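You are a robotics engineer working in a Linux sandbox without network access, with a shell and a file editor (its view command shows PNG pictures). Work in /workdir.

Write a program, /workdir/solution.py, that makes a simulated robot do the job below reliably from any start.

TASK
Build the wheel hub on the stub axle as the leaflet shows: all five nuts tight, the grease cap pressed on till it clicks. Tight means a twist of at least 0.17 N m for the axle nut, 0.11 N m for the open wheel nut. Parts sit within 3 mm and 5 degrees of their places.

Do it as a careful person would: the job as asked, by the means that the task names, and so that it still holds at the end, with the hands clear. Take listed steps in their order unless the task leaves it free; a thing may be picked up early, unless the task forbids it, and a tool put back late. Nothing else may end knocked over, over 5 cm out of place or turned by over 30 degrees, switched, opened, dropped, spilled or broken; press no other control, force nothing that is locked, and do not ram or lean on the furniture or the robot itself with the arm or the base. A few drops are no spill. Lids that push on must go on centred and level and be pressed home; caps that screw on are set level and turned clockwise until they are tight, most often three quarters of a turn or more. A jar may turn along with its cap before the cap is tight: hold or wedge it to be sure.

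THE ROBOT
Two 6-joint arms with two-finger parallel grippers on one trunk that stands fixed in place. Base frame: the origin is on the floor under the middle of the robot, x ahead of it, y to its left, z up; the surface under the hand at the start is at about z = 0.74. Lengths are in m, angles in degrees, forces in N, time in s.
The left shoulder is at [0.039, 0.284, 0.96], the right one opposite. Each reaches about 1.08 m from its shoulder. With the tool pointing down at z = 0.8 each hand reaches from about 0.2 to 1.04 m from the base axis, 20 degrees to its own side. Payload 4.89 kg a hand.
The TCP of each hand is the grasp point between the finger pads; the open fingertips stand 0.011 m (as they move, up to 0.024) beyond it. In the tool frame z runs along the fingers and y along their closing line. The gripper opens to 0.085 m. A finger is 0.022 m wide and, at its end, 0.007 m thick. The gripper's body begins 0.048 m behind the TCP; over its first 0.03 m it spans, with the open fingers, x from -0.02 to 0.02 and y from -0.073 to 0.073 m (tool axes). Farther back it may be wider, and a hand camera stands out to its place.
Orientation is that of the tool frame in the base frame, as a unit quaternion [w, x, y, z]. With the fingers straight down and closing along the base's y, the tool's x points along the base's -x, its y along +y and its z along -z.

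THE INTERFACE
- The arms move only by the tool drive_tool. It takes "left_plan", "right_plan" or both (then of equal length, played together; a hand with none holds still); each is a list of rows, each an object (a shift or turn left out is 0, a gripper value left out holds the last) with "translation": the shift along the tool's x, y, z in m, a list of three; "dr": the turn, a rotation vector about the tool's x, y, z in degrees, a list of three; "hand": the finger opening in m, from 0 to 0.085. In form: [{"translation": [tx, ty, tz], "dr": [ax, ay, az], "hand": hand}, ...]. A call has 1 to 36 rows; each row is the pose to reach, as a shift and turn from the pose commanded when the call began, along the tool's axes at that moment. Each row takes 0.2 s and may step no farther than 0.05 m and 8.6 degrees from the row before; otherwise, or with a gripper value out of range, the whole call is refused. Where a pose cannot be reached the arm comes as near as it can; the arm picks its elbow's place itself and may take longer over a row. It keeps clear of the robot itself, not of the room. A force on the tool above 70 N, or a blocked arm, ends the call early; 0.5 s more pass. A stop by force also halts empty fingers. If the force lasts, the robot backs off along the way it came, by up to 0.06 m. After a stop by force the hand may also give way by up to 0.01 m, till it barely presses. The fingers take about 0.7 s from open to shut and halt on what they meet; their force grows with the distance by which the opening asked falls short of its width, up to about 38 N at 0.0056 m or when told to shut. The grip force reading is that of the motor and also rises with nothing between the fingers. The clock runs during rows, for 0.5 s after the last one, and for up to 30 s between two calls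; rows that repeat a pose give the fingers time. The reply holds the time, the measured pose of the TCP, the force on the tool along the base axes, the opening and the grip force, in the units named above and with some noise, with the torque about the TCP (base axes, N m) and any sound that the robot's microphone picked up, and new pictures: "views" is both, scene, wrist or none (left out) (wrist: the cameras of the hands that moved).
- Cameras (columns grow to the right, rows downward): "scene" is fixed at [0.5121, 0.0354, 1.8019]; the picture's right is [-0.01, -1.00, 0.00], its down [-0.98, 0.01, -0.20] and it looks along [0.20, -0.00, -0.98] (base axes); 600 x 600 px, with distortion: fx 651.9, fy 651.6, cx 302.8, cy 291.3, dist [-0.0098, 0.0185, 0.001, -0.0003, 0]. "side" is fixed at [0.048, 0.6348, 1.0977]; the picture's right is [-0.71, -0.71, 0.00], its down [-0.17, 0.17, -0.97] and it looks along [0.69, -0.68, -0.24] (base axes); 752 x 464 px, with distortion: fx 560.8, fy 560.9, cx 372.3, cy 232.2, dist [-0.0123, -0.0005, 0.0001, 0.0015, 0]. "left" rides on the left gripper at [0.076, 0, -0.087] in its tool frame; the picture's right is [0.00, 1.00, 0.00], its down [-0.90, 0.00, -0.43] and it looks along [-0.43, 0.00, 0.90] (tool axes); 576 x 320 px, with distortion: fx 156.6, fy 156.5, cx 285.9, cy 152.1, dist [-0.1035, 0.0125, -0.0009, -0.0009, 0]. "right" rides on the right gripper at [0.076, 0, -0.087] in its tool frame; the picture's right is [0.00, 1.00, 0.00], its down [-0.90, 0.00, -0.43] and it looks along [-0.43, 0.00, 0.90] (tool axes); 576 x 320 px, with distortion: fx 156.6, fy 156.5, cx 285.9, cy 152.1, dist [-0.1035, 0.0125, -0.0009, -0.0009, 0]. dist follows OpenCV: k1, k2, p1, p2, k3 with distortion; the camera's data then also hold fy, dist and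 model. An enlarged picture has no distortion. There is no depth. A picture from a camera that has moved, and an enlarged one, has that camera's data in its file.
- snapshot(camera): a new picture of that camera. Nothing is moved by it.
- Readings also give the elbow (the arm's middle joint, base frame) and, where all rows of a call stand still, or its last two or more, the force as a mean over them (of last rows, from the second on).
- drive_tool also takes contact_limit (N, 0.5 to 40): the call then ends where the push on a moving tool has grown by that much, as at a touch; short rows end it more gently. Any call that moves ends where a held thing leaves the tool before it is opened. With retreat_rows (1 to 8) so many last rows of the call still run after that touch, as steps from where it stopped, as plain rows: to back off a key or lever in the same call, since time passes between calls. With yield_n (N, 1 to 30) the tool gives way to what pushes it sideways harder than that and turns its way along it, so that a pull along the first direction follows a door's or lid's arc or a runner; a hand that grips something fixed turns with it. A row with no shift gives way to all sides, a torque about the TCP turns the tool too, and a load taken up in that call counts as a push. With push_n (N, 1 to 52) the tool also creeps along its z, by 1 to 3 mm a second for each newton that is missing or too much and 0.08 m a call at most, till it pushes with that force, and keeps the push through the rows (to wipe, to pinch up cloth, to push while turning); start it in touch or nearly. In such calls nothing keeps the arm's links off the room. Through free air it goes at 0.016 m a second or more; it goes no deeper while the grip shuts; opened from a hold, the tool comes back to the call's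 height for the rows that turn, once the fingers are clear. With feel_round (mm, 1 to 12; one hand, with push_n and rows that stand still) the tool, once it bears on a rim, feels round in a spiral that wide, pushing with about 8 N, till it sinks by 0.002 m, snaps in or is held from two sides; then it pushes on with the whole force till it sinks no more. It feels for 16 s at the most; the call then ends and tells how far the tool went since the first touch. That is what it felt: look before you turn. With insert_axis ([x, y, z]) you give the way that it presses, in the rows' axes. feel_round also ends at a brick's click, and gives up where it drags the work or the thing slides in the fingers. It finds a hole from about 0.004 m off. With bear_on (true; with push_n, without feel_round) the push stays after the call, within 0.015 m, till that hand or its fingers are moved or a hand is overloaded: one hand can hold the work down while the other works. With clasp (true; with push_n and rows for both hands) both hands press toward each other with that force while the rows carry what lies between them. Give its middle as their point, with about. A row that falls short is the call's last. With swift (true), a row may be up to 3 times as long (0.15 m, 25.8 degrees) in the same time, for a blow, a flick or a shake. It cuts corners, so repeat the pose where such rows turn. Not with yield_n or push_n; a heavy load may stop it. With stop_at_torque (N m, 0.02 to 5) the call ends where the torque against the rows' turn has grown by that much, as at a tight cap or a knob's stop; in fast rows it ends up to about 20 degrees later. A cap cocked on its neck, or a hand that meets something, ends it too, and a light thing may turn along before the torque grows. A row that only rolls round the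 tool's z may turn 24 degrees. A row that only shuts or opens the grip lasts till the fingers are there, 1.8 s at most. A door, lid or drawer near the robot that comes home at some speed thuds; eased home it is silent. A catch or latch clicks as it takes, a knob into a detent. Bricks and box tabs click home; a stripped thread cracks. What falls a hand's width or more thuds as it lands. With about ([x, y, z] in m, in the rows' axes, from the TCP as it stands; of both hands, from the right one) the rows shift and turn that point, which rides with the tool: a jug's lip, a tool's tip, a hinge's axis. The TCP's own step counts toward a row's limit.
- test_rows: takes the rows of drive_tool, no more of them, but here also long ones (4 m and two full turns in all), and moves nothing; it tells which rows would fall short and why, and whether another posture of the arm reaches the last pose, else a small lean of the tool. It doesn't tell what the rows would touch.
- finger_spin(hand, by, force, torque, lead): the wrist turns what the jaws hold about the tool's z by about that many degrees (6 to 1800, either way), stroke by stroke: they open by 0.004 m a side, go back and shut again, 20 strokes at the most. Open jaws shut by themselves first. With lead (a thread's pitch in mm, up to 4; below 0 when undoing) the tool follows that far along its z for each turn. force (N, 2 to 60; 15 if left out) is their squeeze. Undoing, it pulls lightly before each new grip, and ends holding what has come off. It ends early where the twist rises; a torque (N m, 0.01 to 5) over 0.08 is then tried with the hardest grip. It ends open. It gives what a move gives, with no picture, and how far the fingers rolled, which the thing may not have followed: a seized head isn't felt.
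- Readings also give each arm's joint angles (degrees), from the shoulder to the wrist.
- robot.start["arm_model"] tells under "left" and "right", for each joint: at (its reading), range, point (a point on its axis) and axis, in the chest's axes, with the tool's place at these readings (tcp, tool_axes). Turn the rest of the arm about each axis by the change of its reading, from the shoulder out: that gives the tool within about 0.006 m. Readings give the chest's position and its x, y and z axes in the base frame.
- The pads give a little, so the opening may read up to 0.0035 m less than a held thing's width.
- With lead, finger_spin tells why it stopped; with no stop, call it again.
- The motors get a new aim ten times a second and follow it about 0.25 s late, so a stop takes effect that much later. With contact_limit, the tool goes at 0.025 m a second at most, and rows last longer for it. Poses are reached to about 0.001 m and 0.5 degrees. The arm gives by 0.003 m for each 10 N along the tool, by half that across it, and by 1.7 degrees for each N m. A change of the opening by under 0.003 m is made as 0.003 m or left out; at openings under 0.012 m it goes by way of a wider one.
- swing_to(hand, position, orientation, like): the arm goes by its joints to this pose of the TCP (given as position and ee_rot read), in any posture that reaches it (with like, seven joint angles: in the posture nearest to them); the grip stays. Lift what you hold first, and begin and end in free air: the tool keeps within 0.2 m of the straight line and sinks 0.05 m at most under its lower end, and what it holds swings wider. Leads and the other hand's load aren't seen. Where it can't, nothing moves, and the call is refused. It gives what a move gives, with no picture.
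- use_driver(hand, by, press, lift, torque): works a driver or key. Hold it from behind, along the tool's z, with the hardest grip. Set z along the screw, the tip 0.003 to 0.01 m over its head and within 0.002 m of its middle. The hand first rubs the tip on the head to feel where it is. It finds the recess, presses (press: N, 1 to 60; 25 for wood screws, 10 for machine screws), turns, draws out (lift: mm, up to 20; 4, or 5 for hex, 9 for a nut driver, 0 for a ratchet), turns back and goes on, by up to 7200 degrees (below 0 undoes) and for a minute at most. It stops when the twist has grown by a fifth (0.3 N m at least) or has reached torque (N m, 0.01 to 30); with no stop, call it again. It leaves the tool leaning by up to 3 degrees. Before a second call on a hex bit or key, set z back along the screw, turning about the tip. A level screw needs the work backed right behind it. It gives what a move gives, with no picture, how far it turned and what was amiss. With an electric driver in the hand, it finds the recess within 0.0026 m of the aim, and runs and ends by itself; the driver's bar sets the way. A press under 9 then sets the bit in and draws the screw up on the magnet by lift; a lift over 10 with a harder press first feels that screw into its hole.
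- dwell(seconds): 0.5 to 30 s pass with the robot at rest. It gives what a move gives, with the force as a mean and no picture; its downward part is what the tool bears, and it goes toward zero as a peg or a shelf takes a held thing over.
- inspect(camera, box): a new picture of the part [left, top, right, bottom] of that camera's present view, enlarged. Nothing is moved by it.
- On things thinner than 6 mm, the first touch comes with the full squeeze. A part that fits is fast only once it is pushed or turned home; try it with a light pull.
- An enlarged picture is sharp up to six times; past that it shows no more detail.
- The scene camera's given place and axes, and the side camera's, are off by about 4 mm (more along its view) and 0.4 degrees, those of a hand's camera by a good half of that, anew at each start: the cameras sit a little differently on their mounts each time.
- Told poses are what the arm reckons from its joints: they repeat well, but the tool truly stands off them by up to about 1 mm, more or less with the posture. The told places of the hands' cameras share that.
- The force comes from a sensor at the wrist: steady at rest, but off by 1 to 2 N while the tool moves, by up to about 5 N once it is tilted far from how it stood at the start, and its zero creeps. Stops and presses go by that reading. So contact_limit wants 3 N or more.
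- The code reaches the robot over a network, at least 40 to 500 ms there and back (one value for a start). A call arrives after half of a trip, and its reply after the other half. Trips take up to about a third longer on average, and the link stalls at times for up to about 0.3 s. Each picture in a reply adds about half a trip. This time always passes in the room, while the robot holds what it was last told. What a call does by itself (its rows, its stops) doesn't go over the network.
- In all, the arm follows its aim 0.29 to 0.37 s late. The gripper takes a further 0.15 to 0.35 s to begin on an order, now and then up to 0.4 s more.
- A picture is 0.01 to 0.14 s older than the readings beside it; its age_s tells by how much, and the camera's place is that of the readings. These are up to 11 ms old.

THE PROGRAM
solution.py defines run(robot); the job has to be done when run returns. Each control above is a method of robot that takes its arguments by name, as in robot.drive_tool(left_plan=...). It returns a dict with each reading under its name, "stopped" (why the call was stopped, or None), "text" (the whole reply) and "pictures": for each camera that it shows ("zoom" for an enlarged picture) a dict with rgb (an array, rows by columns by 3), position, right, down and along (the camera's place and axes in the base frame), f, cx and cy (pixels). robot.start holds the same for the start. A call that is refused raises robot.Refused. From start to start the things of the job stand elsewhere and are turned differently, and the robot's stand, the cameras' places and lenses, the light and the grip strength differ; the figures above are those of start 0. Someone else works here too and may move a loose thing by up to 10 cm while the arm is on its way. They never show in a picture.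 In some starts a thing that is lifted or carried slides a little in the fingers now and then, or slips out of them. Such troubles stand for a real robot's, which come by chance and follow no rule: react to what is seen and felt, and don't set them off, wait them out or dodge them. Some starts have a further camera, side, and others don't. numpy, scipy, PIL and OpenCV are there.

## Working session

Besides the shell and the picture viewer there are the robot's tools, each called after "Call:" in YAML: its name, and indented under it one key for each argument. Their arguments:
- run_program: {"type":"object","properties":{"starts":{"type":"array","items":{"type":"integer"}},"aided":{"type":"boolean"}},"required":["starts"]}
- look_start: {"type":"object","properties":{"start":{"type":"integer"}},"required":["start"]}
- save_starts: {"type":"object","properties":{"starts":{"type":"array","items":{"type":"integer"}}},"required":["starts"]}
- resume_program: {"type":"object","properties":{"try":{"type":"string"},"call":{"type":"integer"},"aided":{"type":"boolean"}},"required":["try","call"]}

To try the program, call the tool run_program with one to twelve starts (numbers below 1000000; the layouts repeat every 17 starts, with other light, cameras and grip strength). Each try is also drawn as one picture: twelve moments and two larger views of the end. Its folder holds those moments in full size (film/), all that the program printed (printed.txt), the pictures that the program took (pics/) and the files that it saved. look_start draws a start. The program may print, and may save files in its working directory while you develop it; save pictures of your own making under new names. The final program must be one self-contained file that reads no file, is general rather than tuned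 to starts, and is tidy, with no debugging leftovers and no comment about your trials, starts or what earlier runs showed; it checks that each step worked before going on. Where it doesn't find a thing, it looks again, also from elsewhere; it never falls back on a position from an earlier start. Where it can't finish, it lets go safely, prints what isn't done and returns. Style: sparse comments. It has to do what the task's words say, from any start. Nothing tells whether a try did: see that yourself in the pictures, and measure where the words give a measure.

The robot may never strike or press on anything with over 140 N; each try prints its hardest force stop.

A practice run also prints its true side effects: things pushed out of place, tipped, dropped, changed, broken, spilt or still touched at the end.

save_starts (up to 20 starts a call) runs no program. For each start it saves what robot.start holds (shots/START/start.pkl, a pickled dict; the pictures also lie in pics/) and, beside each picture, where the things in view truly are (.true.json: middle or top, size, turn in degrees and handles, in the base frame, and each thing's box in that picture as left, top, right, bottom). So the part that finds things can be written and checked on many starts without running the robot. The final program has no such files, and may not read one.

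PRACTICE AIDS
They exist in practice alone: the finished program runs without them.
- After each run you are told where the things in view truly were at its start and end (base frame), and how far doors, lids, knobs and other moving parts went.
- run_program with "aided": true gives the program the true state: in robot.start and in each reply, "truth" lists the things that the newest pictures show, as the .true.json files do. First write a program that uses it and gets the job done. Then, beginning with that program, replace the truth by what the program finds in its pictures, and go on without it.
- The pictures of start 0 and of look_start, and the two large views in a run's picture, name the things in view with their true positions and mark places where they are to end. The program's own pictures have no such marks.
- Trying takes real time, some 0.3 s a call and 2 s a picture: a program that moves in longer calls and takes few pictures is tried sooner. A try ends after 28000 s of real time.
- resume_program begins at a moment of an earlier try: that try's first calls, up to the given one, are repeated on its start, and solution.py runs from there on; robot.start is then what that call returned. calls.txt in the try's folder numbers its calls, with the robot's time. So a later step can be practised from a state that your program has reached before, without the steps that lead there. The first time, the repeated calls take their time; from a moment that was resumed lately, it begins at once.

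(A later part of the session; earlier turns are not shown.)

```bash
cd /workdir && cat src/c_hand.py src/f_build.py
```

```text
CAMERA_AT = np.array([0.0757, 0.0, -0.0867])
CAMERA_AXES = camera_axes({'right': (0, 1, 0), 'down': (-0.9023, 0, -0.431), 'along': (-0.431, 0, 0.9023)})
OPEN = 0.085
PLAY = 0.013
CAMERA_SIDE_LEAN = np.radians(36)
HULL = np.vstack([Gripper(OPEN).surface(), Gripper(0).surface()])


class Setback(Exception):
    """Something went wrong that a fresh look and another try may mend."""


def attitude(yaw, lean=(0, 0, 0)):
    """The tool pointing down, turned by yaw and then leaned by a rotation vector."""
    return turned(lean) @ about_z(yaw) @ DOWN


def righting(load):
    """The tool's attitude, at yaw 0, that stands its load up or at least lays it down."""
    axis = load.carried_by(Body(None, np.zeros(3), DOWN)).axis
    lean = swing(axis, UP if axis[2] > 0.55 else unit(axis * (1, 1, 0)) if axis[2] > -0.83 else -UP)
    return attitude(0, lean * min(1, CAMERA_SIDE_LEAN / max(-lean[1], 1e-6)))


class Hand:
    """One arm with its gripper and camera; load is the held part, in the tool's frame."""

    def __init__(self, robot, readings, side):
        self.robot, self.readings, self.side = robot, readings, side
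        self.lens = robot.start['pictures'].get(side) or robot.snapshot(camera=side)['pictures'][side]
        self.sign = 1 if side == 'left' else -1
        self.base = np.array([0.06, 0.42 * self.sign, 0.96])
        self.rest = np.array([0.32, 0.55 * self.sign, 1.0])
        self.mount = Body(None, CAMERA_AT, CAMERA_AXES)
        self.aim, self.load, self.sounds = self.tool, None, []

    def call(self, name, **arguments):
        try:
            reply = getattr(self.robot, name)(**arguments)
        except self.robot.Refused as refusal:
            raise Setback(f'{name} was refused: {refusal}') from refusal
        self.readings.update(reply)
        self.sounds.append(str(reply.get('heard')))
        trace(self, name, arguments, reply)  #D
        return reply

    def reading(self, name):
        return np.array(self.readings[f'{self.side}_{name}'])

    @property
    def width(self):
        return float(self.reading('grip_width'))

    @property
    def tool(self):
        R = Rotation.from_quat(np.roll(self.reading('ee_rot'), -1)).as_matrix()
        return Body(Gripper(self.width), self.reading('position'), R)

    @property
    def held(self):
        return self.load.carried_by(self.tool)

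    @property
    def hull(self):
        return HULL if self.load is None else np.vstack([HULL, self.load.world(self.load.shape.edges[:, :3])])

    def heading(self, p):
        """The yaw at which the wrist is in the middle of its range, with the hand at p."""
        reach = max(gap(p, self.base), 0.15)
        return bearing_of(p - self.base) + np.degrees(np.arcsin(0.127 / reach)) * self.sign

    def wrist(self, p, R):
        """Where the three wrist joints are for a pose; None if the arm can't take it with ease."""
        last = p - 0.242 * R[:, 2]
        ahead, aside, _ = about_z(self.heading(last)).T
        link = unit(np.cross(R[:, 2], aside))
        first = last - 0.1 * link
        stretch = np.hypot((first - self.base) @ ahead, first[2] - self.base[2])
        roll = max(angle_between(-link, R[:, 0]), abs(self.angles(p, R)[0] - self.heading(p)))
        if stretch < 0.8 and roll < 165:
            return np.array([last, first, first + 0.127 * self.sign * aside])

    def reaches(self, p):
        return self.wrist(p, attitude(self.heading(p))) is not None

    def angles(self, p, R):
        lean = swing(-UP, R[:, 2])
        yaw = bearing_of((turned(-lean) @ R @ DOWN)[:, 0])
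        return self.heading(p) + wrapped(yaw - self.heading(p)), lean

    def effort(self, pose):
        """How unwelcome a pose is, in degrees of lean."""
        (yaw, lean), now = self.angles(pose.p, pose.R), self.angles(self.aim.p, self.aim.R)[0]
        return np.degrees(np.linalg.norm(lean)) + 0.03 * abs(yaw - self.heading(pose.p)) + 0.02 * abs(yaw - now)

    def holding(self, place, yaw):
        """The tool's pose at that yaw in which the load rests on the place, upright if it can."""
        R = about_z(yaw) @ righting(self.load)
        load = self.load.carried_by(Body(None, np.zeros(3), R))
        return Body(Gripper(self.width + PLAY), load.resting_on(place).p - load.p, R)

    def rows(self, p, R, step):
        tool = self.aim
        (yaw0, lean0), (yaw1, lean1) = self.angles(tool.p, tool.R), self.angles(p, R)
        turn = abs(yaw1 - yaw0) + np.degrees(np.linalg.norm(lean1 - lean0))
        count = max(1, int(np.ceil(max(np.linalg.norm(p - tool.p) / step, turn / 8))))
        return [(tool.p + s * (p - tool.p), attitude(yaw0 + s * (yaw1 - yaw0), lean0 + s * (lean1 - lean0)))
                for s in np.arange(1, count + 1) / count]

    def plan(self, poses, opening=None):
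        grip = {} if opening is None else {'hand': float(np.clip(opening, 0, OPEN))}
        return {f'{self.side}_plan': [
            {'translation': self.aim.local(p).tolist(), 'dr': np.degrees(rotvec_of(self.aim.R.T @ R)).tolist(), **grip}
            for p, R in poses]}

    def drive(self, poses, opening=None, **options):
        """Plays the poses, and keeps track of the commanded pose, from which the next rows count."""
        reply = self.call('drive_tool', **self.plan(poses, opening), **options)
        (p, R), tool = poses[-1], self.tool
        shift, turn = tool.p - p, rotvec_of(tool.R @ R.T)
        if reply['stopped'] or np.linalg.norm(shift) > 2 * MM or np.linalg.norm(turn) > np.radians(1):
            self.aim = tool
        else:
            self.aim = Body(None, p + shift / 4, turned(turn / 4) @ R)
        if self.load and (self.width < 0.002 or 'left the tool' in str(reply['stopped'])):
            name, self.load = self.load.shape.name, None
            raise Setback(f'the {name} slipped out of the fingers')
        return reply

    def move(self, p, R=None, step=0.04, opening=None, **options):
        """Goes straight to a pose; tells whether it got there without a stop."""
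        p, R = np.array(p, float), self.aim.R if R is None else R
        poses = self.rows(p, R, step)
        for _ in range(len(poses) // 30):
            if self.drive(poses[:30], opening, **options)['stopped']:
                return False
            poses = self.rows(p, R, step)
        return not self.drive((poses + poses[-1:])[:36], opening, **options)['stopped']

    def stay(self, rows, opening=None, **options):
        reply = self.call('drive_tool', **self.plan([(self.aim.p, self.aim.R)] * rows, opening), **options)
        if 'push_n' in options or reply['stopped']:
            self.aim = self.tool
        return reply

    def shut(self):
        self.stay(1, 0)
        self.stay(1)

    def release(self):
        self.load = None
        self.stay(1, max(self.width + PLAY, 0.03))

    def view(self, points=None, box=None):
        """An enlarged picture of the points from the hand's camera."""
        tool = self.tool
        box = box or box_round(self.lens, self.pixels(points))
        picture = self.call('inspect', camera=self.side, box=box)['pictures']['zoom']
        tool.R = camera_axes(picture) @ CAMERA_AXES.T
        camera = self.mount.carried_by(tool)
        view = View(picture, camera.p, camera.R, [tool])
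        view.tool = tool
        keep(view)  #D
        return view

    def pixels(self, points):
        camera = self.mount.carried_by(self.tool)
        return raw_pixels(self.lens, camera.p, camera.R, points)

    def view_of(self, body, margin, rise=0.0):
        rim = ring((body.shape.radius + margin) / MM, 0, count=12)[:, :3]
        return self.view(body.world(np.vstack([rim - UP * margin / 2,
                                               rim + UP * (body.shape.height + margin / 2 + rise)])))

    def calibrate(self):
        """Finds how the camera sits on the hand from the open fingers in its picture; tells the best match yet."""
        tool = self.tool
        view = self.view(tool.world(tool.shape.outline(None)[:, :3] * (1, 1.3, 1)))
        tool, view.blockers = view.tool, []
        seen = view.search([tool], lattice(1.5 * MM, 0.009, 0.009, 0.012) @ view.axes.T, 1.5 * MM)[0]
        seen = view.fit(seen, 0.005, 0.3)
        view.draw([seen], f'{count()}_fingers')  #D
        if seen.match > max(0.85, self.mount.match):
            self.mount = Body(None, view.eye, view.axes, seen.match).relative_to(seen)
        log('mount', self.side, (self.mount.p - CAMERA_AT) * 1000, np.degrees(rotvec_of(self.mount.R @ CAMERA_AXES.T)), seen.match)  #D
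        return self.mount.match

    def look_at_load(self):
        """Measures how the part sits between the fingers."""
        view = self.view_of(self.held, 0.008)
        guess, across = self.load.carried_by(view.tool), view.tool.R[:, 1]
        for reach, leans in ((0.002, [0]), (0.012, range(-24, 25, 6))):
            poses = [pose.turned(turned(np.radians(a) * across)) for a in leans
                     for pose in yaws(guess, min(guess.shape.period, 12), 3)]
            start = view.search(poses, lattice(MM, reach, 0.002, reach) @ view.tool.R.T, MM)[0]
            seen = view.fit(start, 0.003, 4)
            if angle_between(seen.R[:, 2], guess.R[:, 2]) < 2:
                seen = view.fit(seen.turned(turned(swing(seen.R[:, 2], guess.R[:, 2]))), 0.002, (0.1, 0.1, 4))
            log('load', self.load, '->', seen.relative_to(view.tool))  #D
            view.draw([seen], f'{count()}_load')  #D
            if seen.match > (0.8 if reach < 0.01 else 0.6):
                self.load = seen.relative_to(view.tool)
                return
        raise Setback(f'the {guess.shape.name} sits askew in the fingers')


CAP_SEAT = 84 * MM


class Builder(Handler):
    """Puts the parts on in the leaflet's order; heights are those of undersides, over the table."""

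    def attempt(self, step, *arguments):
        """Runs a step, and after a setback looks the bench over and runs it again."""
        for tries in range(ATTEMPTS):
            try:
                if tries:
                    self.let_go()
                    if self.bench.extent:
                        self.survey()
                return step(*arguments, again=tries > 0)
            except Setback as setback:
                log('SETBACK', setback); dump_state(self, 'setback')  #D
                if tries == ATTEMPTS - 1:
                    raise
                print(f'Looking again: {setback}.')

    def start(self, again):
        self.prepare()

    def seat(self, shape, height):
        """A part's place on the axle; the hub's studs stand over the corners of the plate."""
        axle = self.bench.axle
        return Body(shape, axle.p + UP * height, about_z(axle.yaw + 45))

    def on_spindle(self, seat, rise, margin=0.002):
        """The part as the fitter's camera shows it at its seat or up to rise above; None if it isn't there."""
        view, others = self.fitter.view_of(seat, margin + 0.004, rise), self.bench.fixtures
        step = max(0.8 * MM, view.metres_per_pixel(seat.p))
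        shifts = lattice(step, margin, margin, rise / 2 + 0.002) + UP * rise / 2
        poses = yaws(seat, seat.shape.period, np.degrees(1.5 * step / seat.shape.radius))
        needed = 0.7 if seat.shape in (BEARING, SPACER) else 0.57
        cocked = [seat.turned(turned(about_z(a) @ [np.radians(5), 0, 0])) for a in range(0, 360, 45)]
        for trials in ([(poses, shifts), (poses, lattice(step / 2, MM, MM))], [(cocked, shifts)]):
            starts = [view.search(*trial, step, others)[0] for trial in trials]
            seen = max((view.fit(start, (0.001, 0.001, 0.003), (2, 2, 8), others, reaches)
                        for start in starts for reaches in ((6, 4, 3, 2, 2), (2, 2, 2))), key=lambda b: b.match)
            log('spindle', seen, f'off {(seen.p - seat.p) * 1000}'); view.draw([seen], f'{count()}_on', others)  #D
            if seen.match > needed and gap(seen.p, seat.p) < margin + 0.002:
                return seen
            if seat.shape is not BEARING:
                break
        return None

    def look_over(self, spindle, seat, margin=0.002, opening=OPEN):
        """Looks for a part anywhere on a spindle, from a second side if need be."""
        hand, tip = self.fitter, spindle.p + UP * spindle.shape.height
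        for turn in (0, 60):
            self.travel(hand, tip + UP * 0.057, attitude(hand.heading(tip) + turn), opening)
            seen = self.on_spindle(seat, tip[2] - seat.p[2], margin)
            if seen:
                return seen
        return None

    def bring_over(self, p, yaw):
        """Carries the load to the spindle at p and measures it there."""
        hand = self.fitter
        pose = hand.holding(np.r_[p[:2], self.bench.level + TRAVEL_HEIGHT], yaw)
        self.travel(hand, pose.p, pose.R)
        hand.look_at_load()

    def lower(self, tip, yaw, bottom, home):
        """Slides the load over the spindle's tip until it bears, which has to be below home."""
        hand = self.fitter
        pose = hand.holding(tip + UP * 0.004, yaw)
        hand.move(pose.p + UP * 0.004, pose.R, 0.005, contact_limit=8)
        hand.move(pose.p, pose.R, 0.002, contact_limit=8)
        for spiral in (2, 3, 4, None):
            hand.move(np.r_[pose.p[:2], hand.tool.p[2] - hand.held.lowest + bottom - 0.004], pose.R, 0.002,
                      contact_limit=6)
            log('lowered', hand.held, 'off', (hand.held.middle - tip)[:2] * 1000, f'lowest {(hand.held.lowest - self.bench.level) * 1000:.1f}')  #D
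            if hand.held.lowest < home:
                return
            if spiral:
                borne = hand.tool.p[2]
                hand.stay(3, push_n=10, feel_round=spiral)
                if hand.tool.p[2] < borne - 0.0015:
                    pose.p = hand.tool.p
                else:
                    hand.move(np.r_[pose.p[:2], borne + 0.002], pose.R, 0.002)
        raise Setback(f'the {hand.load.shape.name} jams on its way down')

    def put_on_axle(self, seat, home):
        hand, axle = self.fitter, self.bench.axle.p
        self.fetch(seat.shape)
        yaw = hand.heading(axle)
        if seat.shape is HUB:
            yaw += wrapped(seat.yaw - hand.load.carried_by(hand.holding(axle, yaw)).yaw, HUB.period)
        self.bring_over(axle, yaw)
        self.lower(axle + UP * AXLE.height, yaw, seat.p[2], axle[2] + home)

    def tamp(self, part, seat, force):
        """Presses down a ring that hangs on the axle, with one fingertip on its high side."""
        hand, opening = self.fitter, 0.046 if part.shape is HUB else 0.024
        heading = hand.heading(seat.p)
        R = attitude(heading + wrapped(bearing_of(part.axis) + 90 - heading, 180))
        top = seat.p + UP * (part.shape.height + fingertip(opening))
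        self.travel(hand, top + UP * (part.p[2] - seat.p[2] + 0.01), R, opening)
        hand.move(top - UP * 0.006, R, 0.002, contact_limit=force)

    def mount(self, shape, height, home, again):
        seat = self.seat(shape, height)
        if not (again and self.look_over(self.bench.axle, seat)):
            self.put_on_axle(seat, home)
            self.fitter.release()
        for play, force in ((0.0018, 12), (0.0025, 20), (0.003, 30), (0.003, None)):
            seen = self.look_over(self.bench.axle, seat)
            if seen and seen.p[2] < seat.p[2] + play and seen.tilt < 2:
                self.bench.fitted.append(Body(shape, seat.p, about_z(seen.yaw)))
                return
            if not (seen and force):
                raise Setback(f'the {shape.name} is not in its seat')
            self.tamp(seen, seat, force)

    def clear_round_axle(self, again):
        """Moves away what the hub's flange would cover."""
        bench = self.bench
        for _ in range(5):
            self.survey()
            covered = [b for b in bench.loose if b.shape not in (HUB, PEG, WASHER) and bench.trust(b) > DOUBTFUL
                       and gap(b.middle, bench.axle.p) < ASIDE + b.shape.radius - 0.005]
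            if not covered:
                return
            for part in covered:
                if part in bench.loose:
                    self.shift(part)
        raise Setback('there is no room round the axle')

    def take_flats(self, nut):
        """Sets the open fingers squarely round a nut on its thread."""
        hand, shape = self.fitter, nut.shape
        p = nut.middle + UP * (shape.grip_height - shape.height / 2 + fingertip(shape.width))
        now = hand.angles(hand.aim.p, hand.aim.R)[0]
        yaw = now + wrapped(nut.yaw + 30 - now, 60)
        yaw -= 60 * np.sign(yaw - hand.heading(p)) * (abs(yaw - hand.heading(p)) > 150)
        if hand.width < shape.width + PLAY - 0.003:
            hand.stay(1, shape.width + PLAY)
        if not hand.move(p, attitude(yaw), 0.004, contact_limit=8):
            raise Setback(f'the fingers met something round the {shape.name}')

    def twist(self, torque):
        """Turns the gripped nut on by degrees; tells whether it stood that twist."""
        hand = self.fitter
        rest = np.mean([hand.stay(1)[f'{hand.side}_wrist_torque'][2] for _ in range(3)])
        hand.shut()
        p, (yaw, lean), twists = hand.aim.p, hand.angles(hand.aim.p, hand.aim.R), [0]
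        for k in range(1, 20):
            hand.drive([(p, attitude(yaw - k, lean))] * 2)
            twists.append(hand.reading('wrist_torque')[2] - rest)
            if min(twists[-2:]) > torque or twists[-1] > 1.4 * torque:
                break
        else:
            k = None
        log('twists', np.array(twists), 'rest', rest)  #D
        hand.release()
        return k is not None

    def tighten(self, seat, torque, moved=lambda p: None):
        """Runs down the nut between the fingers, and returns it once it is seated and tight."""
        hand, shape = self.fitter, seat.shape
        for _ in range(10):
            hand.load = None
            reply = hand.call('finger_spin', hand=hand.side, by=1800, lead=1.5, torque=0.8 * torque)
            hand.aim = hand.tool
            nut = self.on_spindle(seat, 0.022, 0.004)
            if not nut:
                raise Setback(f'the {shape.name} is no longer on its thread')
            seat.p[:2] = nut.p[:2]
            moved(nut.p)
            self.take_flats(nut)
            if 'twist' in str(reply['stopped']):
                if nut.p[2] > seat.p[2] + 0.0025:
                    raise Setback(f'the {shape.name} binds before its seat')
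                if self.twist(torque):
                    return nut
        raise Setback(f'the {shape.name} does not come tight')

    def fasten_axle_nut(self, again):
        seat = self.seat(AXLE_NUT, 93.5 * MM)
        seen = again and self.look_over(self.bench.axle, seat)
        if seen:
            self.take_flats(seen)
        else:
            self.put_on_axle(seat.shifted(UP * 9 * MM), 106 * MM)
        self.bench.fitted.append(self.tighten(seat, 0.26))

    def press_cap(self, again):
        hand, seat = self.fitter, self.seat(CAP, CAP_SEAT)
        if not (again and self.look_over(self.bench.axle, seat)):
            hand.sounds.clear()
            self.put_on_axle(seat, 89 * MM)
            hand.release()
        top = seat.p + UP * (CAP.height + fingertip(0))
        self.travel(hand, top + UP * 0.012, attitude(hand.heading(top)))
        hand.shut()
        hand.move(top - UP * 0.003, step=0.002, contact_limit=5)
        for force in (15, 25, 35, 45, 52):
            if any('snap' in sound or 'click' in sound for sound in hand.sounds):
                break
            hand.stay(8, push_n=force)
        clicked = any('snap' in sound or 'click' in sound for sound in hand.sounds)
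        seen = self.look_over(self.bench.axle, seat)
        if not (clicked and seen and seen.p[2] < seat.p[2] + 0.003):
            raise Setback('the grease cap has not clicked home')
        self.bench.fitted.append(seat)

    def spin_hub(self, yaw):
        """Turns the hub to that yaw by its cap, in strokes too short to mix up the studs."""
        hand, bench = self.fitter, self.bench
        p = bench.axle.p + UP * (CAP_SEAT + CAP.grip_height + fingertip(CAP.width))
        heading = hand.heading(p)
        for _ in range(7):
            self.travel(hand, p + UP * 0.05, attitude(heading), CAP.width + PLAY)
            if not bench.follow_hub([hand.view_of(bench.hub, 0.004)]):
                raise Setback('the hub is not to be seen')
            turn = np.clip(wrapped(yaw - bench.hub.yaw), -30, 30)
            if abs(turn) < 2:
                return
            if not hand.move(p, step=0.004, contact_limit=8):
                raise Setback('the fingers met something round the grease cap')
            hand.shut()
            hand.drive([(p, attitude(heading + a)) for a in np.linspace(0, turn, 3 + int(abs(turn)))])
            hand.release()
            bench.turn_hub(0, bench.hub.p + about_z(turn) @ bench.hub.R[:, 0])
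        raise Setback('the hub does not turn')

    def square_hub(self, again):
        yaw = self.bench.hub.yaw
        self.spin_hub(yaw + wrapped(self.seat(HUB, 0).yaw - yaw, HUB.period))

    def fasten_wheel_nut(self, number, again):
        hand, bench = self.fitter, self.bench
        stud = studs_of(bench.hub)[number]
        if not hand.reaches(stud.p + UP * 0.075):
            aside = wrapped(stud.yaw - bearing_of(bench.axle.p - hand.base))
            self.spin_hub(bench.hub.yaw + np.copysign(90, aside))
            stud = studs_of(bench.hub)[number]
        yaw = hand.heading(stud.p) + wrapped(stud.yaw - hand.heading(stud.p), 180)
        seen = again and self.look_over(stud, Body(WHEEL_NUT, stud.p), 0.012, WHEEL_NUT.width + PLAY)
        if seen:
            hand.move(np.r_[seen.p[:2], hand.aim.p[2]])
            self.take_flats(seen)
        else:
            self.fetch(WHEEL_NUT)
            self.bring_over(stud.p, yaw)
            view, others = hand.view_of(stud, 0.014), [hand.held] + [b for b in bench.fitted if b.shape is CAP]
            seen = view.refine(stud, 0.012, 0, others, 0.0005, 0.1)
            log('stud', stud, '->', seen); view.draw([seen], f'{count()}_stud', others)  #D
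            if seen.match < 0.55:
                raise Setback('the stud is not where it was')
            bench.turn_hub(number, seen.p)
            self.lower(seen.p + UP * STUD.height, yaw, stud.p[2] + 0.01, stud.p[2] + 0.015)
        seat = Body(WHEEL_NUT, np.r_[seen.p[:2], stud.p[2] + 0.0017])
        bench.fitted.append(self.tighten(seat, 0.22, lambda p: bench.turn_hub(number, p)))

    def clear_hands(self, again):
        self.let_go()
        self.park(*self.hands)


def run(robot):
    builder = Builder(robot)
    steps = [('finding the parts', builder.start),
             ('inner bearing', builder.mount, BEARING, 40 * MM, 70 * MM),
             ('spacer', builder.mount, SPACER, 54 * MM, 70 * MM),
             ('making room for the hub', builder.clear_round_axle),
             ('hub', builder.mount, HUB, 40 * MM, 45 * MM),
             ('outer bearing', builder.mount, BEARING, 76 * MM, 89 * MM),
             ('washer', builder.mount, WASHER, 90 * MM, 100 * MM),
             ('axle nut', builder.fasten_axle_nut),
             ('grease cap', builder.press_cap)]
    steps += [(f'wheel nut {k + 1}', builder.fasten_wheel_nut, number) for k, number in enumerate((0, 2, 1, 3))]
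    steps += [('turning the hub as the leaflet shows', builder.square_hub)]
    steps = hook(builder, steps)  #D
    try:
        while steps:
            log('=====', steps[0][0]); dump_state(builder, steps[0][0])  #D
            builder.attempt(*steps[0][1:])
            steps.pop(0)
    except Setback as setback:
        print(f'Not done: {", ".join(step[0] for step in steps)} ({setback}).')
    try:
        builder.attempt(builder.clear_hands)
    except Setback as setback:
        print(f'The hands are not clear: {setback}.')
```

```bash
cd /workdir && cat src/a_shapes.py; cat dev/off.py dev/ed.py /tmp/t4.py dev/x_slip.py
```

```text
"""Builds the trailer hub on its stub axle: one hand fits the parts, the other fetches far ones."""
from itertools import chain, product

import cv2
import numpy as np
from scipy.spatial.transform import Rotation

MM = 1e-3
UP = np.array([0.0, 0.0, 1.0])
DOWN = np.diag([-1.0, 1.0, -1.0])
SIDE_ON = 0.4


def unit(v):
    return v / np.maximum(np.linalg.norm(v, axis=-1, keepdims=True), 1e-12)


def turned(rotvec):
    return Rotation.from_rotvec(rotvec).as_matrix()


def rotvec_of(R):
    return Rotation.from_matrix(R).as_rotvec()


def about_z(degrees):
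    return turned(np.radians(degrees) * UP)


def bearing_of(v):
    return np.degrees(np.arctan2(v[1], v[0]))


def wrapped(angle, period=360):
    return (angle + period / 2) % period - period / 2


def swing(a, b):
    """The shortest rotation vector that takes direction a to direction b."""
    axis = np.cross(a, b)
    return unit(axis) * np.arctan2(np.linalg.norm(axis), a @ b)


def angle_between(a, b):
    return np.degrees(np.arccos(np.clip(a @ b, -1, 1)))


def gap(a, b):
    """The level distance between points."""
    return np.linalg.norm((a - b)[..., :2], axis=-1)


# Shapes are given in mm, from the middle of their underside. An edge row is a point and its direction.

def ring(radius, z, at=(0, 0), count=None):
    count = count or int(np.clip(4 * radius, 20, 100))
    a = np.arange(count) * 2 * np.pi / count
    c, s = np.cos(a), np.sin(a)
    return np.c_[(at[0] + radius * c) * MM, (at[1] + radius * s) * MM, np.full(count, z * MM), -s, c, 0 * a]


def line(a, b, count):
    a, b = np.array(a, float), np.array(b, float)
    return np.c_[np.linspace(a, b, count) * MM, np.tile(unit(b - a), (count, 1))]


def polygon(sides, flat, z, count, at=(0, 0), turn=0):
    half = 0.8 * flat * np.tan(np.pi / sides)
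    side = line((flat, -half, z), (flat, half, z), count)
    turns = [about_z(turn + 360 * k / sides) for k in range(sides)]
    return np.vstack([np.c_[side[:, :3] @ R.T + np.r_[at, 0] * MM, side[:, 3:] @ R.T] for R in turns])


def hexagon_edges(flat, bore, height):
    return [polygon(6, flat, height, 8), polygon(6, flat, 0, 5), ring(bore, height, count=36)]


class Shape:
    """Edges to match in pictures, and tubes (bore, radius, bottom, top, x, y) that hide and obstruct."""

    def __init__(self, name, edges, tubes, walls=(), sides=0, period=0, grip=(0, 0), reversible=True):
        self.name, self.sides, self.period, self.reversible = name, sides, period, reversible
        self.width, self.grip_height = np.array(grip) * MM
        self.edges = np.vstack(edges)
        self.tubes = np.array([tuple(t) + (0, 0)[:6 - len(t)] for t in tubes]) * MM
        self.walls = [tuple(w) + (0, 0)[:5 - len(w)] for w in walls]
        self.height = self.tubes[:, 3].max()
        self.radius = self.width / np.sqrt(3) if sides == 6 else np.hypot(*self.edges[:, :2].T).max()

    def outline(self, eye):
        """All edges, with those of the flats and the outlines of round walls (radius, bottom, top, x, y) from eye."""
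        rows, side_on = [self.edges], abs(unit(eye)[2]) < SIDE_ON
        if self.sides == 6:
            for k in range(6):
                foot = about_z(30 + 60 * k) @ [self.width / MM / np.sqrt(3), 0, 0]
                rows.append(line(foot + 2 * UP, foot + (self.height / MM - 2) * UP, 14 if side_on else 5))
        for radius, low, high, x, y in self.walls:
            sight = eye[:2] / MM - (x, y)
            spread = np.degrees(np.arccos(min(1, radius / max(np.hypot(*sight), 1e-6))))
            for sign in (-1, 1):
                foot = about_z(bearing_of(sight) + sign * spread) @ [radius, 0, 0] + (x, y, 0)
                rows.append(line(foot + low * UP, foot + high * UP, max(8, high - low) if side_on else 12))
        return np.vstack(rows)

    def distance(self, points):
        """Roughly how far the points lie outside the shape; below 0 inside."""
        z, distances = points[..., 2], []
        for bore, radius, low, high, x, y in self.tubes:
            flat = points[..., :2] - (x, y)
            r = outer = np.hypot(flat[..., 0], flat[..., 1])
            if self.sides:
                a = np.arange(self.sides) * 2 * np.pi / self.sides
                outer = (flat @ [np.cos(a), np.sin(a)]).max(-1)
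            distances.append(np.max([bore - r if bore else outer - radius, outer - radius, low - z, z - high], 0))
        return np.min(distances, 0)

    def contains(self, points):
        inside = (np.abs(points) < (self.radius, self.radius, self.height)).all(-1)
        inside[inside] = self.distance(points[inside]) < -1e-4
        return inside


class Easel(Shape):
    """A card that leans back over its foot."""

    def __init__(self, name, length, depth, height, lean):
        self.size, self.lean = np.array([depth / 2, length / 2, height]) * MM, np.radians(lean)
        top = height * np.tan(self.lean) - depth / 2
        corners = [(-depth / 2, length / 2, 0), (-depth / 2, -length / 2, 0),
                   (top, -length / 2, height), (top, length / 2, height)]
        super().__init__(name, [line(corners[k - 1], corners[k], 40) for k in range(4)], [(0, 0, 0, height)])

    def distance(self, points):
        front = points[..., 2] * np.sin(self.lean) - (points[..., 0] + self.size[0]) * np.cos(self.lean)
        return np.maximum(front, (np.abs(points) - self.size).max(-1))


STUDS = [(70, 0), (0, 70), (-70, 0), (0, -70)]
BOLTS = [(x, y) for x in (-50.2, 50.2) for y in (-50.2, 50.2)]
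RIM = ring(84.15, 0, (-70, 0), 400)

LEAFLET = Easel('leaflet', 420, 193, 265, 29.3)
PEG = Shape('peg', [polygon(4, 29.8, 8, 16), polygon(4, 29.8, 0, 16), ring(6, 23)],
            [(0, 29.8, 0, 8), (0, 11, 0, 17), (0, 5, 0, 23)], sides=4, period=90)
PLATE = Shape('plate', [polygon(4, 59.5, 9.8, 15)], [(0, 60, 0, 9.8)] + [(0, 5, 0, 13.4) + at for at in BOLTS],
              sides=4)
AXLE = Shape('stub axle',
             [ring(6.45, 108.6, count=40), ring(30, 15.8), ring(21, 30.8), ring(14, 40), PLATE.edges]
             + [polygon(6, 4.85, 13.45, 3, at, 30) for at in BOLTS],
             [(0, 30, 0, 15.8), (0, 21, 0, 30.8), (0, 14, 0, 40), (0, 10.2, 0, 88), (0, 8.1, 0, 106.5),
              (0, 6.4, 0, 108.6)], period=180)
BEARING = Shape('bearing',
                [ring(r, z, count=60) for r in (11.25, 14.2, 20, 22.5) for z in (0, 14)]
                + [ring(23.5, 1, count=40)],
                [(10, 23.5, 1, 13), (11.2, 22.5, 0, 14)], walls=[(23.5, 2, 12)], grip=(47, 7))
SPACER = Shape('spacer', [ring(14, 22), ring(11.25, 22), ring(14, 0), ring(11.25, 0)],
               [(11.2, 14, 0, 22), (10.2, 14, 1, 21)], walls=[(14, 2, 20)], grip=(28, 8))
HUB = Shape('hub',
            [ring(84.15, 22.3), ring(26.73, 52, count=50), ring(24.75, 52, count=70), ring(28.9, 44, count=50),
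             ring(28.9, 22.3, count=50), ring(18.84, 35.7)] + [ring(4.44, 44.8, at) for at in STUDS],
            [(18.8, 84.1, 15, 22.3), (18.8, 28.9, 0, 35.7), (23.6, 28.9, 0, 44), (23.6, 26.7, 0, 50.7),
             (24.7, 26.7, 0, 52)] + [(0, 5.7, 22, 43) + at for at in STUDS],
            walls=[(5.8, 24, 42) + at for at in STUDS], period=90, grip=(58, 30), reversible=False)
STUD = Shape('stud', [ring(4.44, 22.5, count=30), ring(5.8, 0, count=30), RIM[RIM[:, 0] > 0.009]],
             [(0, 5.7, 0, 21), (0, 4.4, 0, 22.5)], walls=[(5.8, 2, 20)])
WASHER = Shape('washer', [ring(17.05, 3.5), ring(9.1, 3.5), ring(17.05, 0, count=40)], [(9, 17.05, 0, 3.5)],
               walls=[(17.05, 0.5, 3)], grip=(34, -1))
AXLE_NUT = Shape('axle nut', hexagon_edges(12, 8.3, 14), [(8.3, 12, 0, 14)], sides=6, period=60, grip=(24, 4))
CAP = Shape('grease cap', [ring(28.9, 29.5), ring(30, 27.4), ring(30, 0), ring(28.3, 0)],
            [(26.8, 30, 0, 27.4), (0, 28.7, 27, 29.5), (0, 18, 27, 32)], walls=[(30, 2, 25)], grip=(60, 12),
            reversible=False)
WHEEL_NUT = Shape('wheel nut', hexagon_edges(9.5, 6.3, 19), [(6.3, 9.5, 0, 19)], sides=6, period=60, grip=(19, 9))


def fingertip(opening):
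    """How far the fingertips stand beyond the TCP."""
    return np.interp(opening, np.array([19, 28, 38, 47, 60, 73, 85]) * MM,
                     np.array([24.2, 23.7, 22.7, 21.4, 18.9, 15.4, 11]) * MM)


class Gripper:
    """The gripper at one opening, as boxes (x, x, y, y, z, z) in the tool frame, mirrored in y."""

    radius = height = 0.08

    def __init__(self, opening):
        self.opening = opening
        self.half, self.tip = w, tip = opening / 2 / MM, fingertip(opening) / MM
        self.boxes = np.array([(-11.2, 11.2, w - 0.5, w + 7, tip - 38, tip),
                               (-7.5, 7.5, w, w + 14, tip - 38, tip - 6),
                               (-18, 18, w - 3, w + 26, tip - 55, tip - 37),
                               (-18, 18, 0, 55 + 0.43 * w, -80, tip - 52),
                               (-40, 45, 0, 45, -240, -72),
                               (40, 100, 0, 20, -125, -74)]) * MM

    def contains(self, points):
        inside = np.abs(points[..., 0]) < 0.018
        p = points[inside]
        p[:, 1] = np.abs(p[:, 1])
        inside[inside] = np.any([((p > box[::2]) & (p < box[1::2])).all(-1) for box in self.boxes[:4]], 0)
        return inside

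    def outline(self, eye):
        rows, tip = [], self.tip - 0.3
        for s in (-1, 1):
            y = s * self.half
            rows += [line((-5, y, tip), (5, y, tip), 14),
                     line((-11.17, y, tip - 7), (-11.17, y, tip - 33), 24),
                     line((11.1, y + s * 6.26, tip - 5), (11.1, y + s * 6.26, tip - 12), 10),
                     line((10.1, y + s * 2, tip - 2.6), (10.1, y + s * 5.5, tip - 2.6), 10)]
        return np.vstack(rows)

    def surface(self):
        grids = []
        for box in self.boxes:
            spacing = 0.008 if box[4] > -0.05 else 0.014
            axes = [np.linspace(a, b, 2 + int((b - a) / spacing)) for a, b in box.reshape(3, 2)]
            grid = np.stack(np.meshgrid(*axes), -1).reshape(-1, 3)
            grids.append(grid[((grid == box[::2]) | (grid == box[1::2])).any(1)])
        half = np.vstack(grids)
        return np.vstack([half, half * (1, -1, 1)])


class Body:
    """A shape at a pose; match tells how well a picture bore that pose out."""

    def __init__(self, shape, p, R=None, match=0.0):
        self.shape, self.match = shape, match
        self.p, self.R = np.array(p, float), np.eye(3) if R is None else R

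    def world(self, points):
        return np.asarray(points) @ self.R.T + self.p

    def local(self, points):
        return (points - self.p) @ self.R

    def relative_to(self, frame):
        return Body(self.shape, frame.local(self.p), frame.R.T @ self.R, self.match)

    def carried_by(self, frame):
        return Body(self.shape, frame.world(self.p), frame.R @ self.R, self.match)

    def distance(self, points):
        return self.shape.distance(self.local(points))

    def shifted(self, by):
        return Body(self.shape, self.p + by, self.R, self.match)

    def turned(self, R):
        """The body turned about its middle."""
        return Body(self.shape, self.middle + R @ (self.p - self.middle), R @ self.R, self.match)

    def resting_on(self, place):
        """The body as it is turned, with its middle over the place and its lowest edge at that height."""
        return self.shifted(place - np.r_[self.middle[:2], self.lowest])

    @property
    def lowest(self):
        _, radius, low, high, x, y = self.shape.tubes.T
        centres = [self.world(np.c_[x, y, z])[:, 2] for z in (low, high)]
        rims = np.min(centres) if self.shape.sides else np.min(centres - radius * np.hypot(*self.R[2, :2]))
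        return min(rims, self.world(self.shape.edges[:, :3])[:, 2].min())

    @property
    def highest(self):
        return 2 * self.middle[2] - self.lowest

    @property
    def middle(self):
        return self.world(UP * self.shape.height / 2)

    @property
    def yaw(self):
        return bearing_of(self.R[:, 0])

    @property
    def axis(self):
        """The direction that has to point up."""
        return self.R[:, 2] * (-1 if self.shape.reversible and self.R[2, 2] < 0 else 1)

    @property
    def tilt(self):
        return angle_between(self.axis, UP)

    @property
    def lies(self):
        return 45 < self.tilt < 135

    @property
    def narrowest(self):
        """The least width at which level fingers can hold the body."""
        return min(self.shape.width, self.shape.height) if self.lies else self.shape.width

    def span(self, across):
        return self.shape.width if self.shape is HUB else np.ptp(self.world(self.shape.edges[:, :3]) @ across)

    def squared(self, across):
        """The body as fingers that close along that line will turn it: its side or its ends to the pads."""
        along = self.axis @ across
        axis = across * np.sign(along) if abs(along) > 0.72 else unit(self.axis - along * across)
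        return self.turned(turned(swing(self.axis, axis)))

    def __repr__(self):  #D
        lean = np.degrees(swing(UP, self.R[:, 2] * np.sign(self.R[2, 2])))[:2]  #D
        return f'<{getattr(self.shape, "name", "tool")} {np.round(self.p * 1000, 1)} yaw {self.yaw:.1f} lean {lean.round(1)} m {self.match:.2f}>'  #D
import sys,time,os,types; sys.path.insert(0,'/workdir/dev')
from util import *
import lib
from lib import *
os.chdir('/tmp')
lib.log=print
class FakeHand(Hand):
    def __init__(s,side,p=(0.6,0,0.9),R=DOWN,w=0.085):
        s.side=side; s.sign=1 if side=='left' else -1; s.base=np.array([0.06,0.42*s.sign,0.96]); s.rest=np.array([0.32,0.55*s.sign,1.0])
        s.aim=Body(None,p,R); s.load=None; s.w=w; s.mount=None
    @property
    def width(s): return s.w
    @property
    def tool(s): return Body(Gripper(s.w),s.aim.p,s.aim.R)
def state(run,start,n):
    B=Builder.__new__(Builder); B.bench=Bench(); B.hands=B.left,B.right=FakeHand('left'),FakeHand('right'); B.fitter=B.left
    fs=sorted(glob.glob(f'/workdir/runs/{run:03d}_start{start}/state_*.pkl'))
    load_state(B,[f for f in fs if int(f[-8:-4])<=n][-1]); return B
def view(run,start,n): return load_view(f'/workdir/runs/{run:03d}_start{start}/view_{n:04d}.pkl',lib)
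def sub(path, old, new):
    s=open(path).read(); assert old in s, (path, old[:60]); open(path,'w').write(s.replace(old,new))
def between(path, a, b, new):
    s=open(path).read(); i=s.index(a); j=s.index(b,i) if b else len(s); open(path,'w').write(s[:i]+new+s[j:])
A,B,C,D,E_,F=['/workdir/src/'+n for n in ('a_shapes.py','b_vision.py','c_hand.py','d_bench.py','e_job.py','f_build.py')]
import sys,glob; sys.path.insert(0,'/workdir/dev')
from off import *
B=state(34,162,165); b=B.bench
def pics(d,n):
    out=[]
    for k in range(13):
        s=pickle.load(open(f'/workdir/runs/{d}/view_{n:04d}s{k}.pkl','rb'))
        out.append(dict(rgb=cv2.imdecode(s['rgb'],1),f=s['f'],cx=s['cx'],cy=s['cy'],position=s['eye']+B.scene_error,right=s['axes'][:,0],down=s['axes'][:,1],along=s['axes'][:,2]))
    return out
lib.keep=lambda *a:None
B.first_tiles=pics('034_start162',21)[1:]
B.survey(pics('037_start162',14))
print('stud radius',STUD.radius)
ws=sorted([c for c in B.candidates if c.shape is WASHER],key=lambda c:-c.match)
for w in ws[:6]: print(w, min(gap(s.p,w.middle) for s in studs_of(b.hub)))
w=ws[0].resting_on(b.ground(ws[0].middle[None])[0]); b.loose=[x for x in b.loose if x.shape is not WASHER]+[w]
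for h in B.hands:
  for m in (True,False):
    g,c=b.grip(h,w,m); print(h.side,m,g,c,g and (g.room,g.shape.opening))
def hook(B, steps):
    names = {'bearing':'sealed bearing','spacer':'spacer tube','hub':'wheel hub','washer':'thrust washer','axle nut':'axle nut','grease cap':'grease cap','wheel nut':'open wheel nut'}
    S = dict(armed=False, last=None, rng=None)
    move0, survey0, attempt0, bring0 = Hand.move, B.survey, B.attempt, B.bring_over
    def truth_of(name):
        t = B.fitter.robot.snapshot(camera='scene').get('truth') or []
        t = t['things'] if isinstance(t, dict) else t
        return [np.round(np.array(x['centre']) * 1000).astype(int).tolist() for x in t if x['name'] == names[name]]
    def move(h, p, R=None, step=0.04, opening=None, **o):
        if S.get('carrying') and S['armed'] and h.load:
            rng = S['rng']; far = gap(np.array(p), h.aim.p) > 0.03
            if far or rng.random() < 0.25:
                rows = h.rows(np.array(p, float), h.aim.R if R is None else R, step)[:30]
                k = int(rng.integers(0, max(1, len(rows) - 2))) if far else max(0, len(rows) - 3)
                rows = (rows + rows[-1:] * 3)[:k + 4]
                plan = h.plan(rows)
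                for r in plan[h.side + '_plan'][k:]: r['hand'] = min(OPEN, h.width + 0.008)
                name = h.load.shape.name
                h.call('drive_tool', **plan); h.aim = h.tool; h.load = None
                S['armed'], S['last'] = False, name
                log('##### DROP', name, (h.tool.p * 1000).round())
                raise Setback(f'test drop {name}')
        return move0(h, p, R, step, opening, **o)
    def bring(p, yaw):
        S['carrying'] = True
        try: return bring0(p, yaw)
        finally: S['carrying'] = False
    def survey(pictures=None):
        survey0(pictures)
        if S['last']: log('##### TRUTH', S['last'], truth_of(S['last']), 'axle', (B.bench.axle.p * 1000).round())
    def attempt(step, *a):
        if B.bench.axle and not S['rng']: S['rng'] = np.random.default_rng(int(B.bench.axle.p[0] * 1e8) % 100000)
        S['armed'], S['last'] = bool(S['rng']), None
        return attempt0(step, *a)
    Hand.move, B.survey, B.attempt, B.bring_over = move, survey, attempt, bring
    return steps
```

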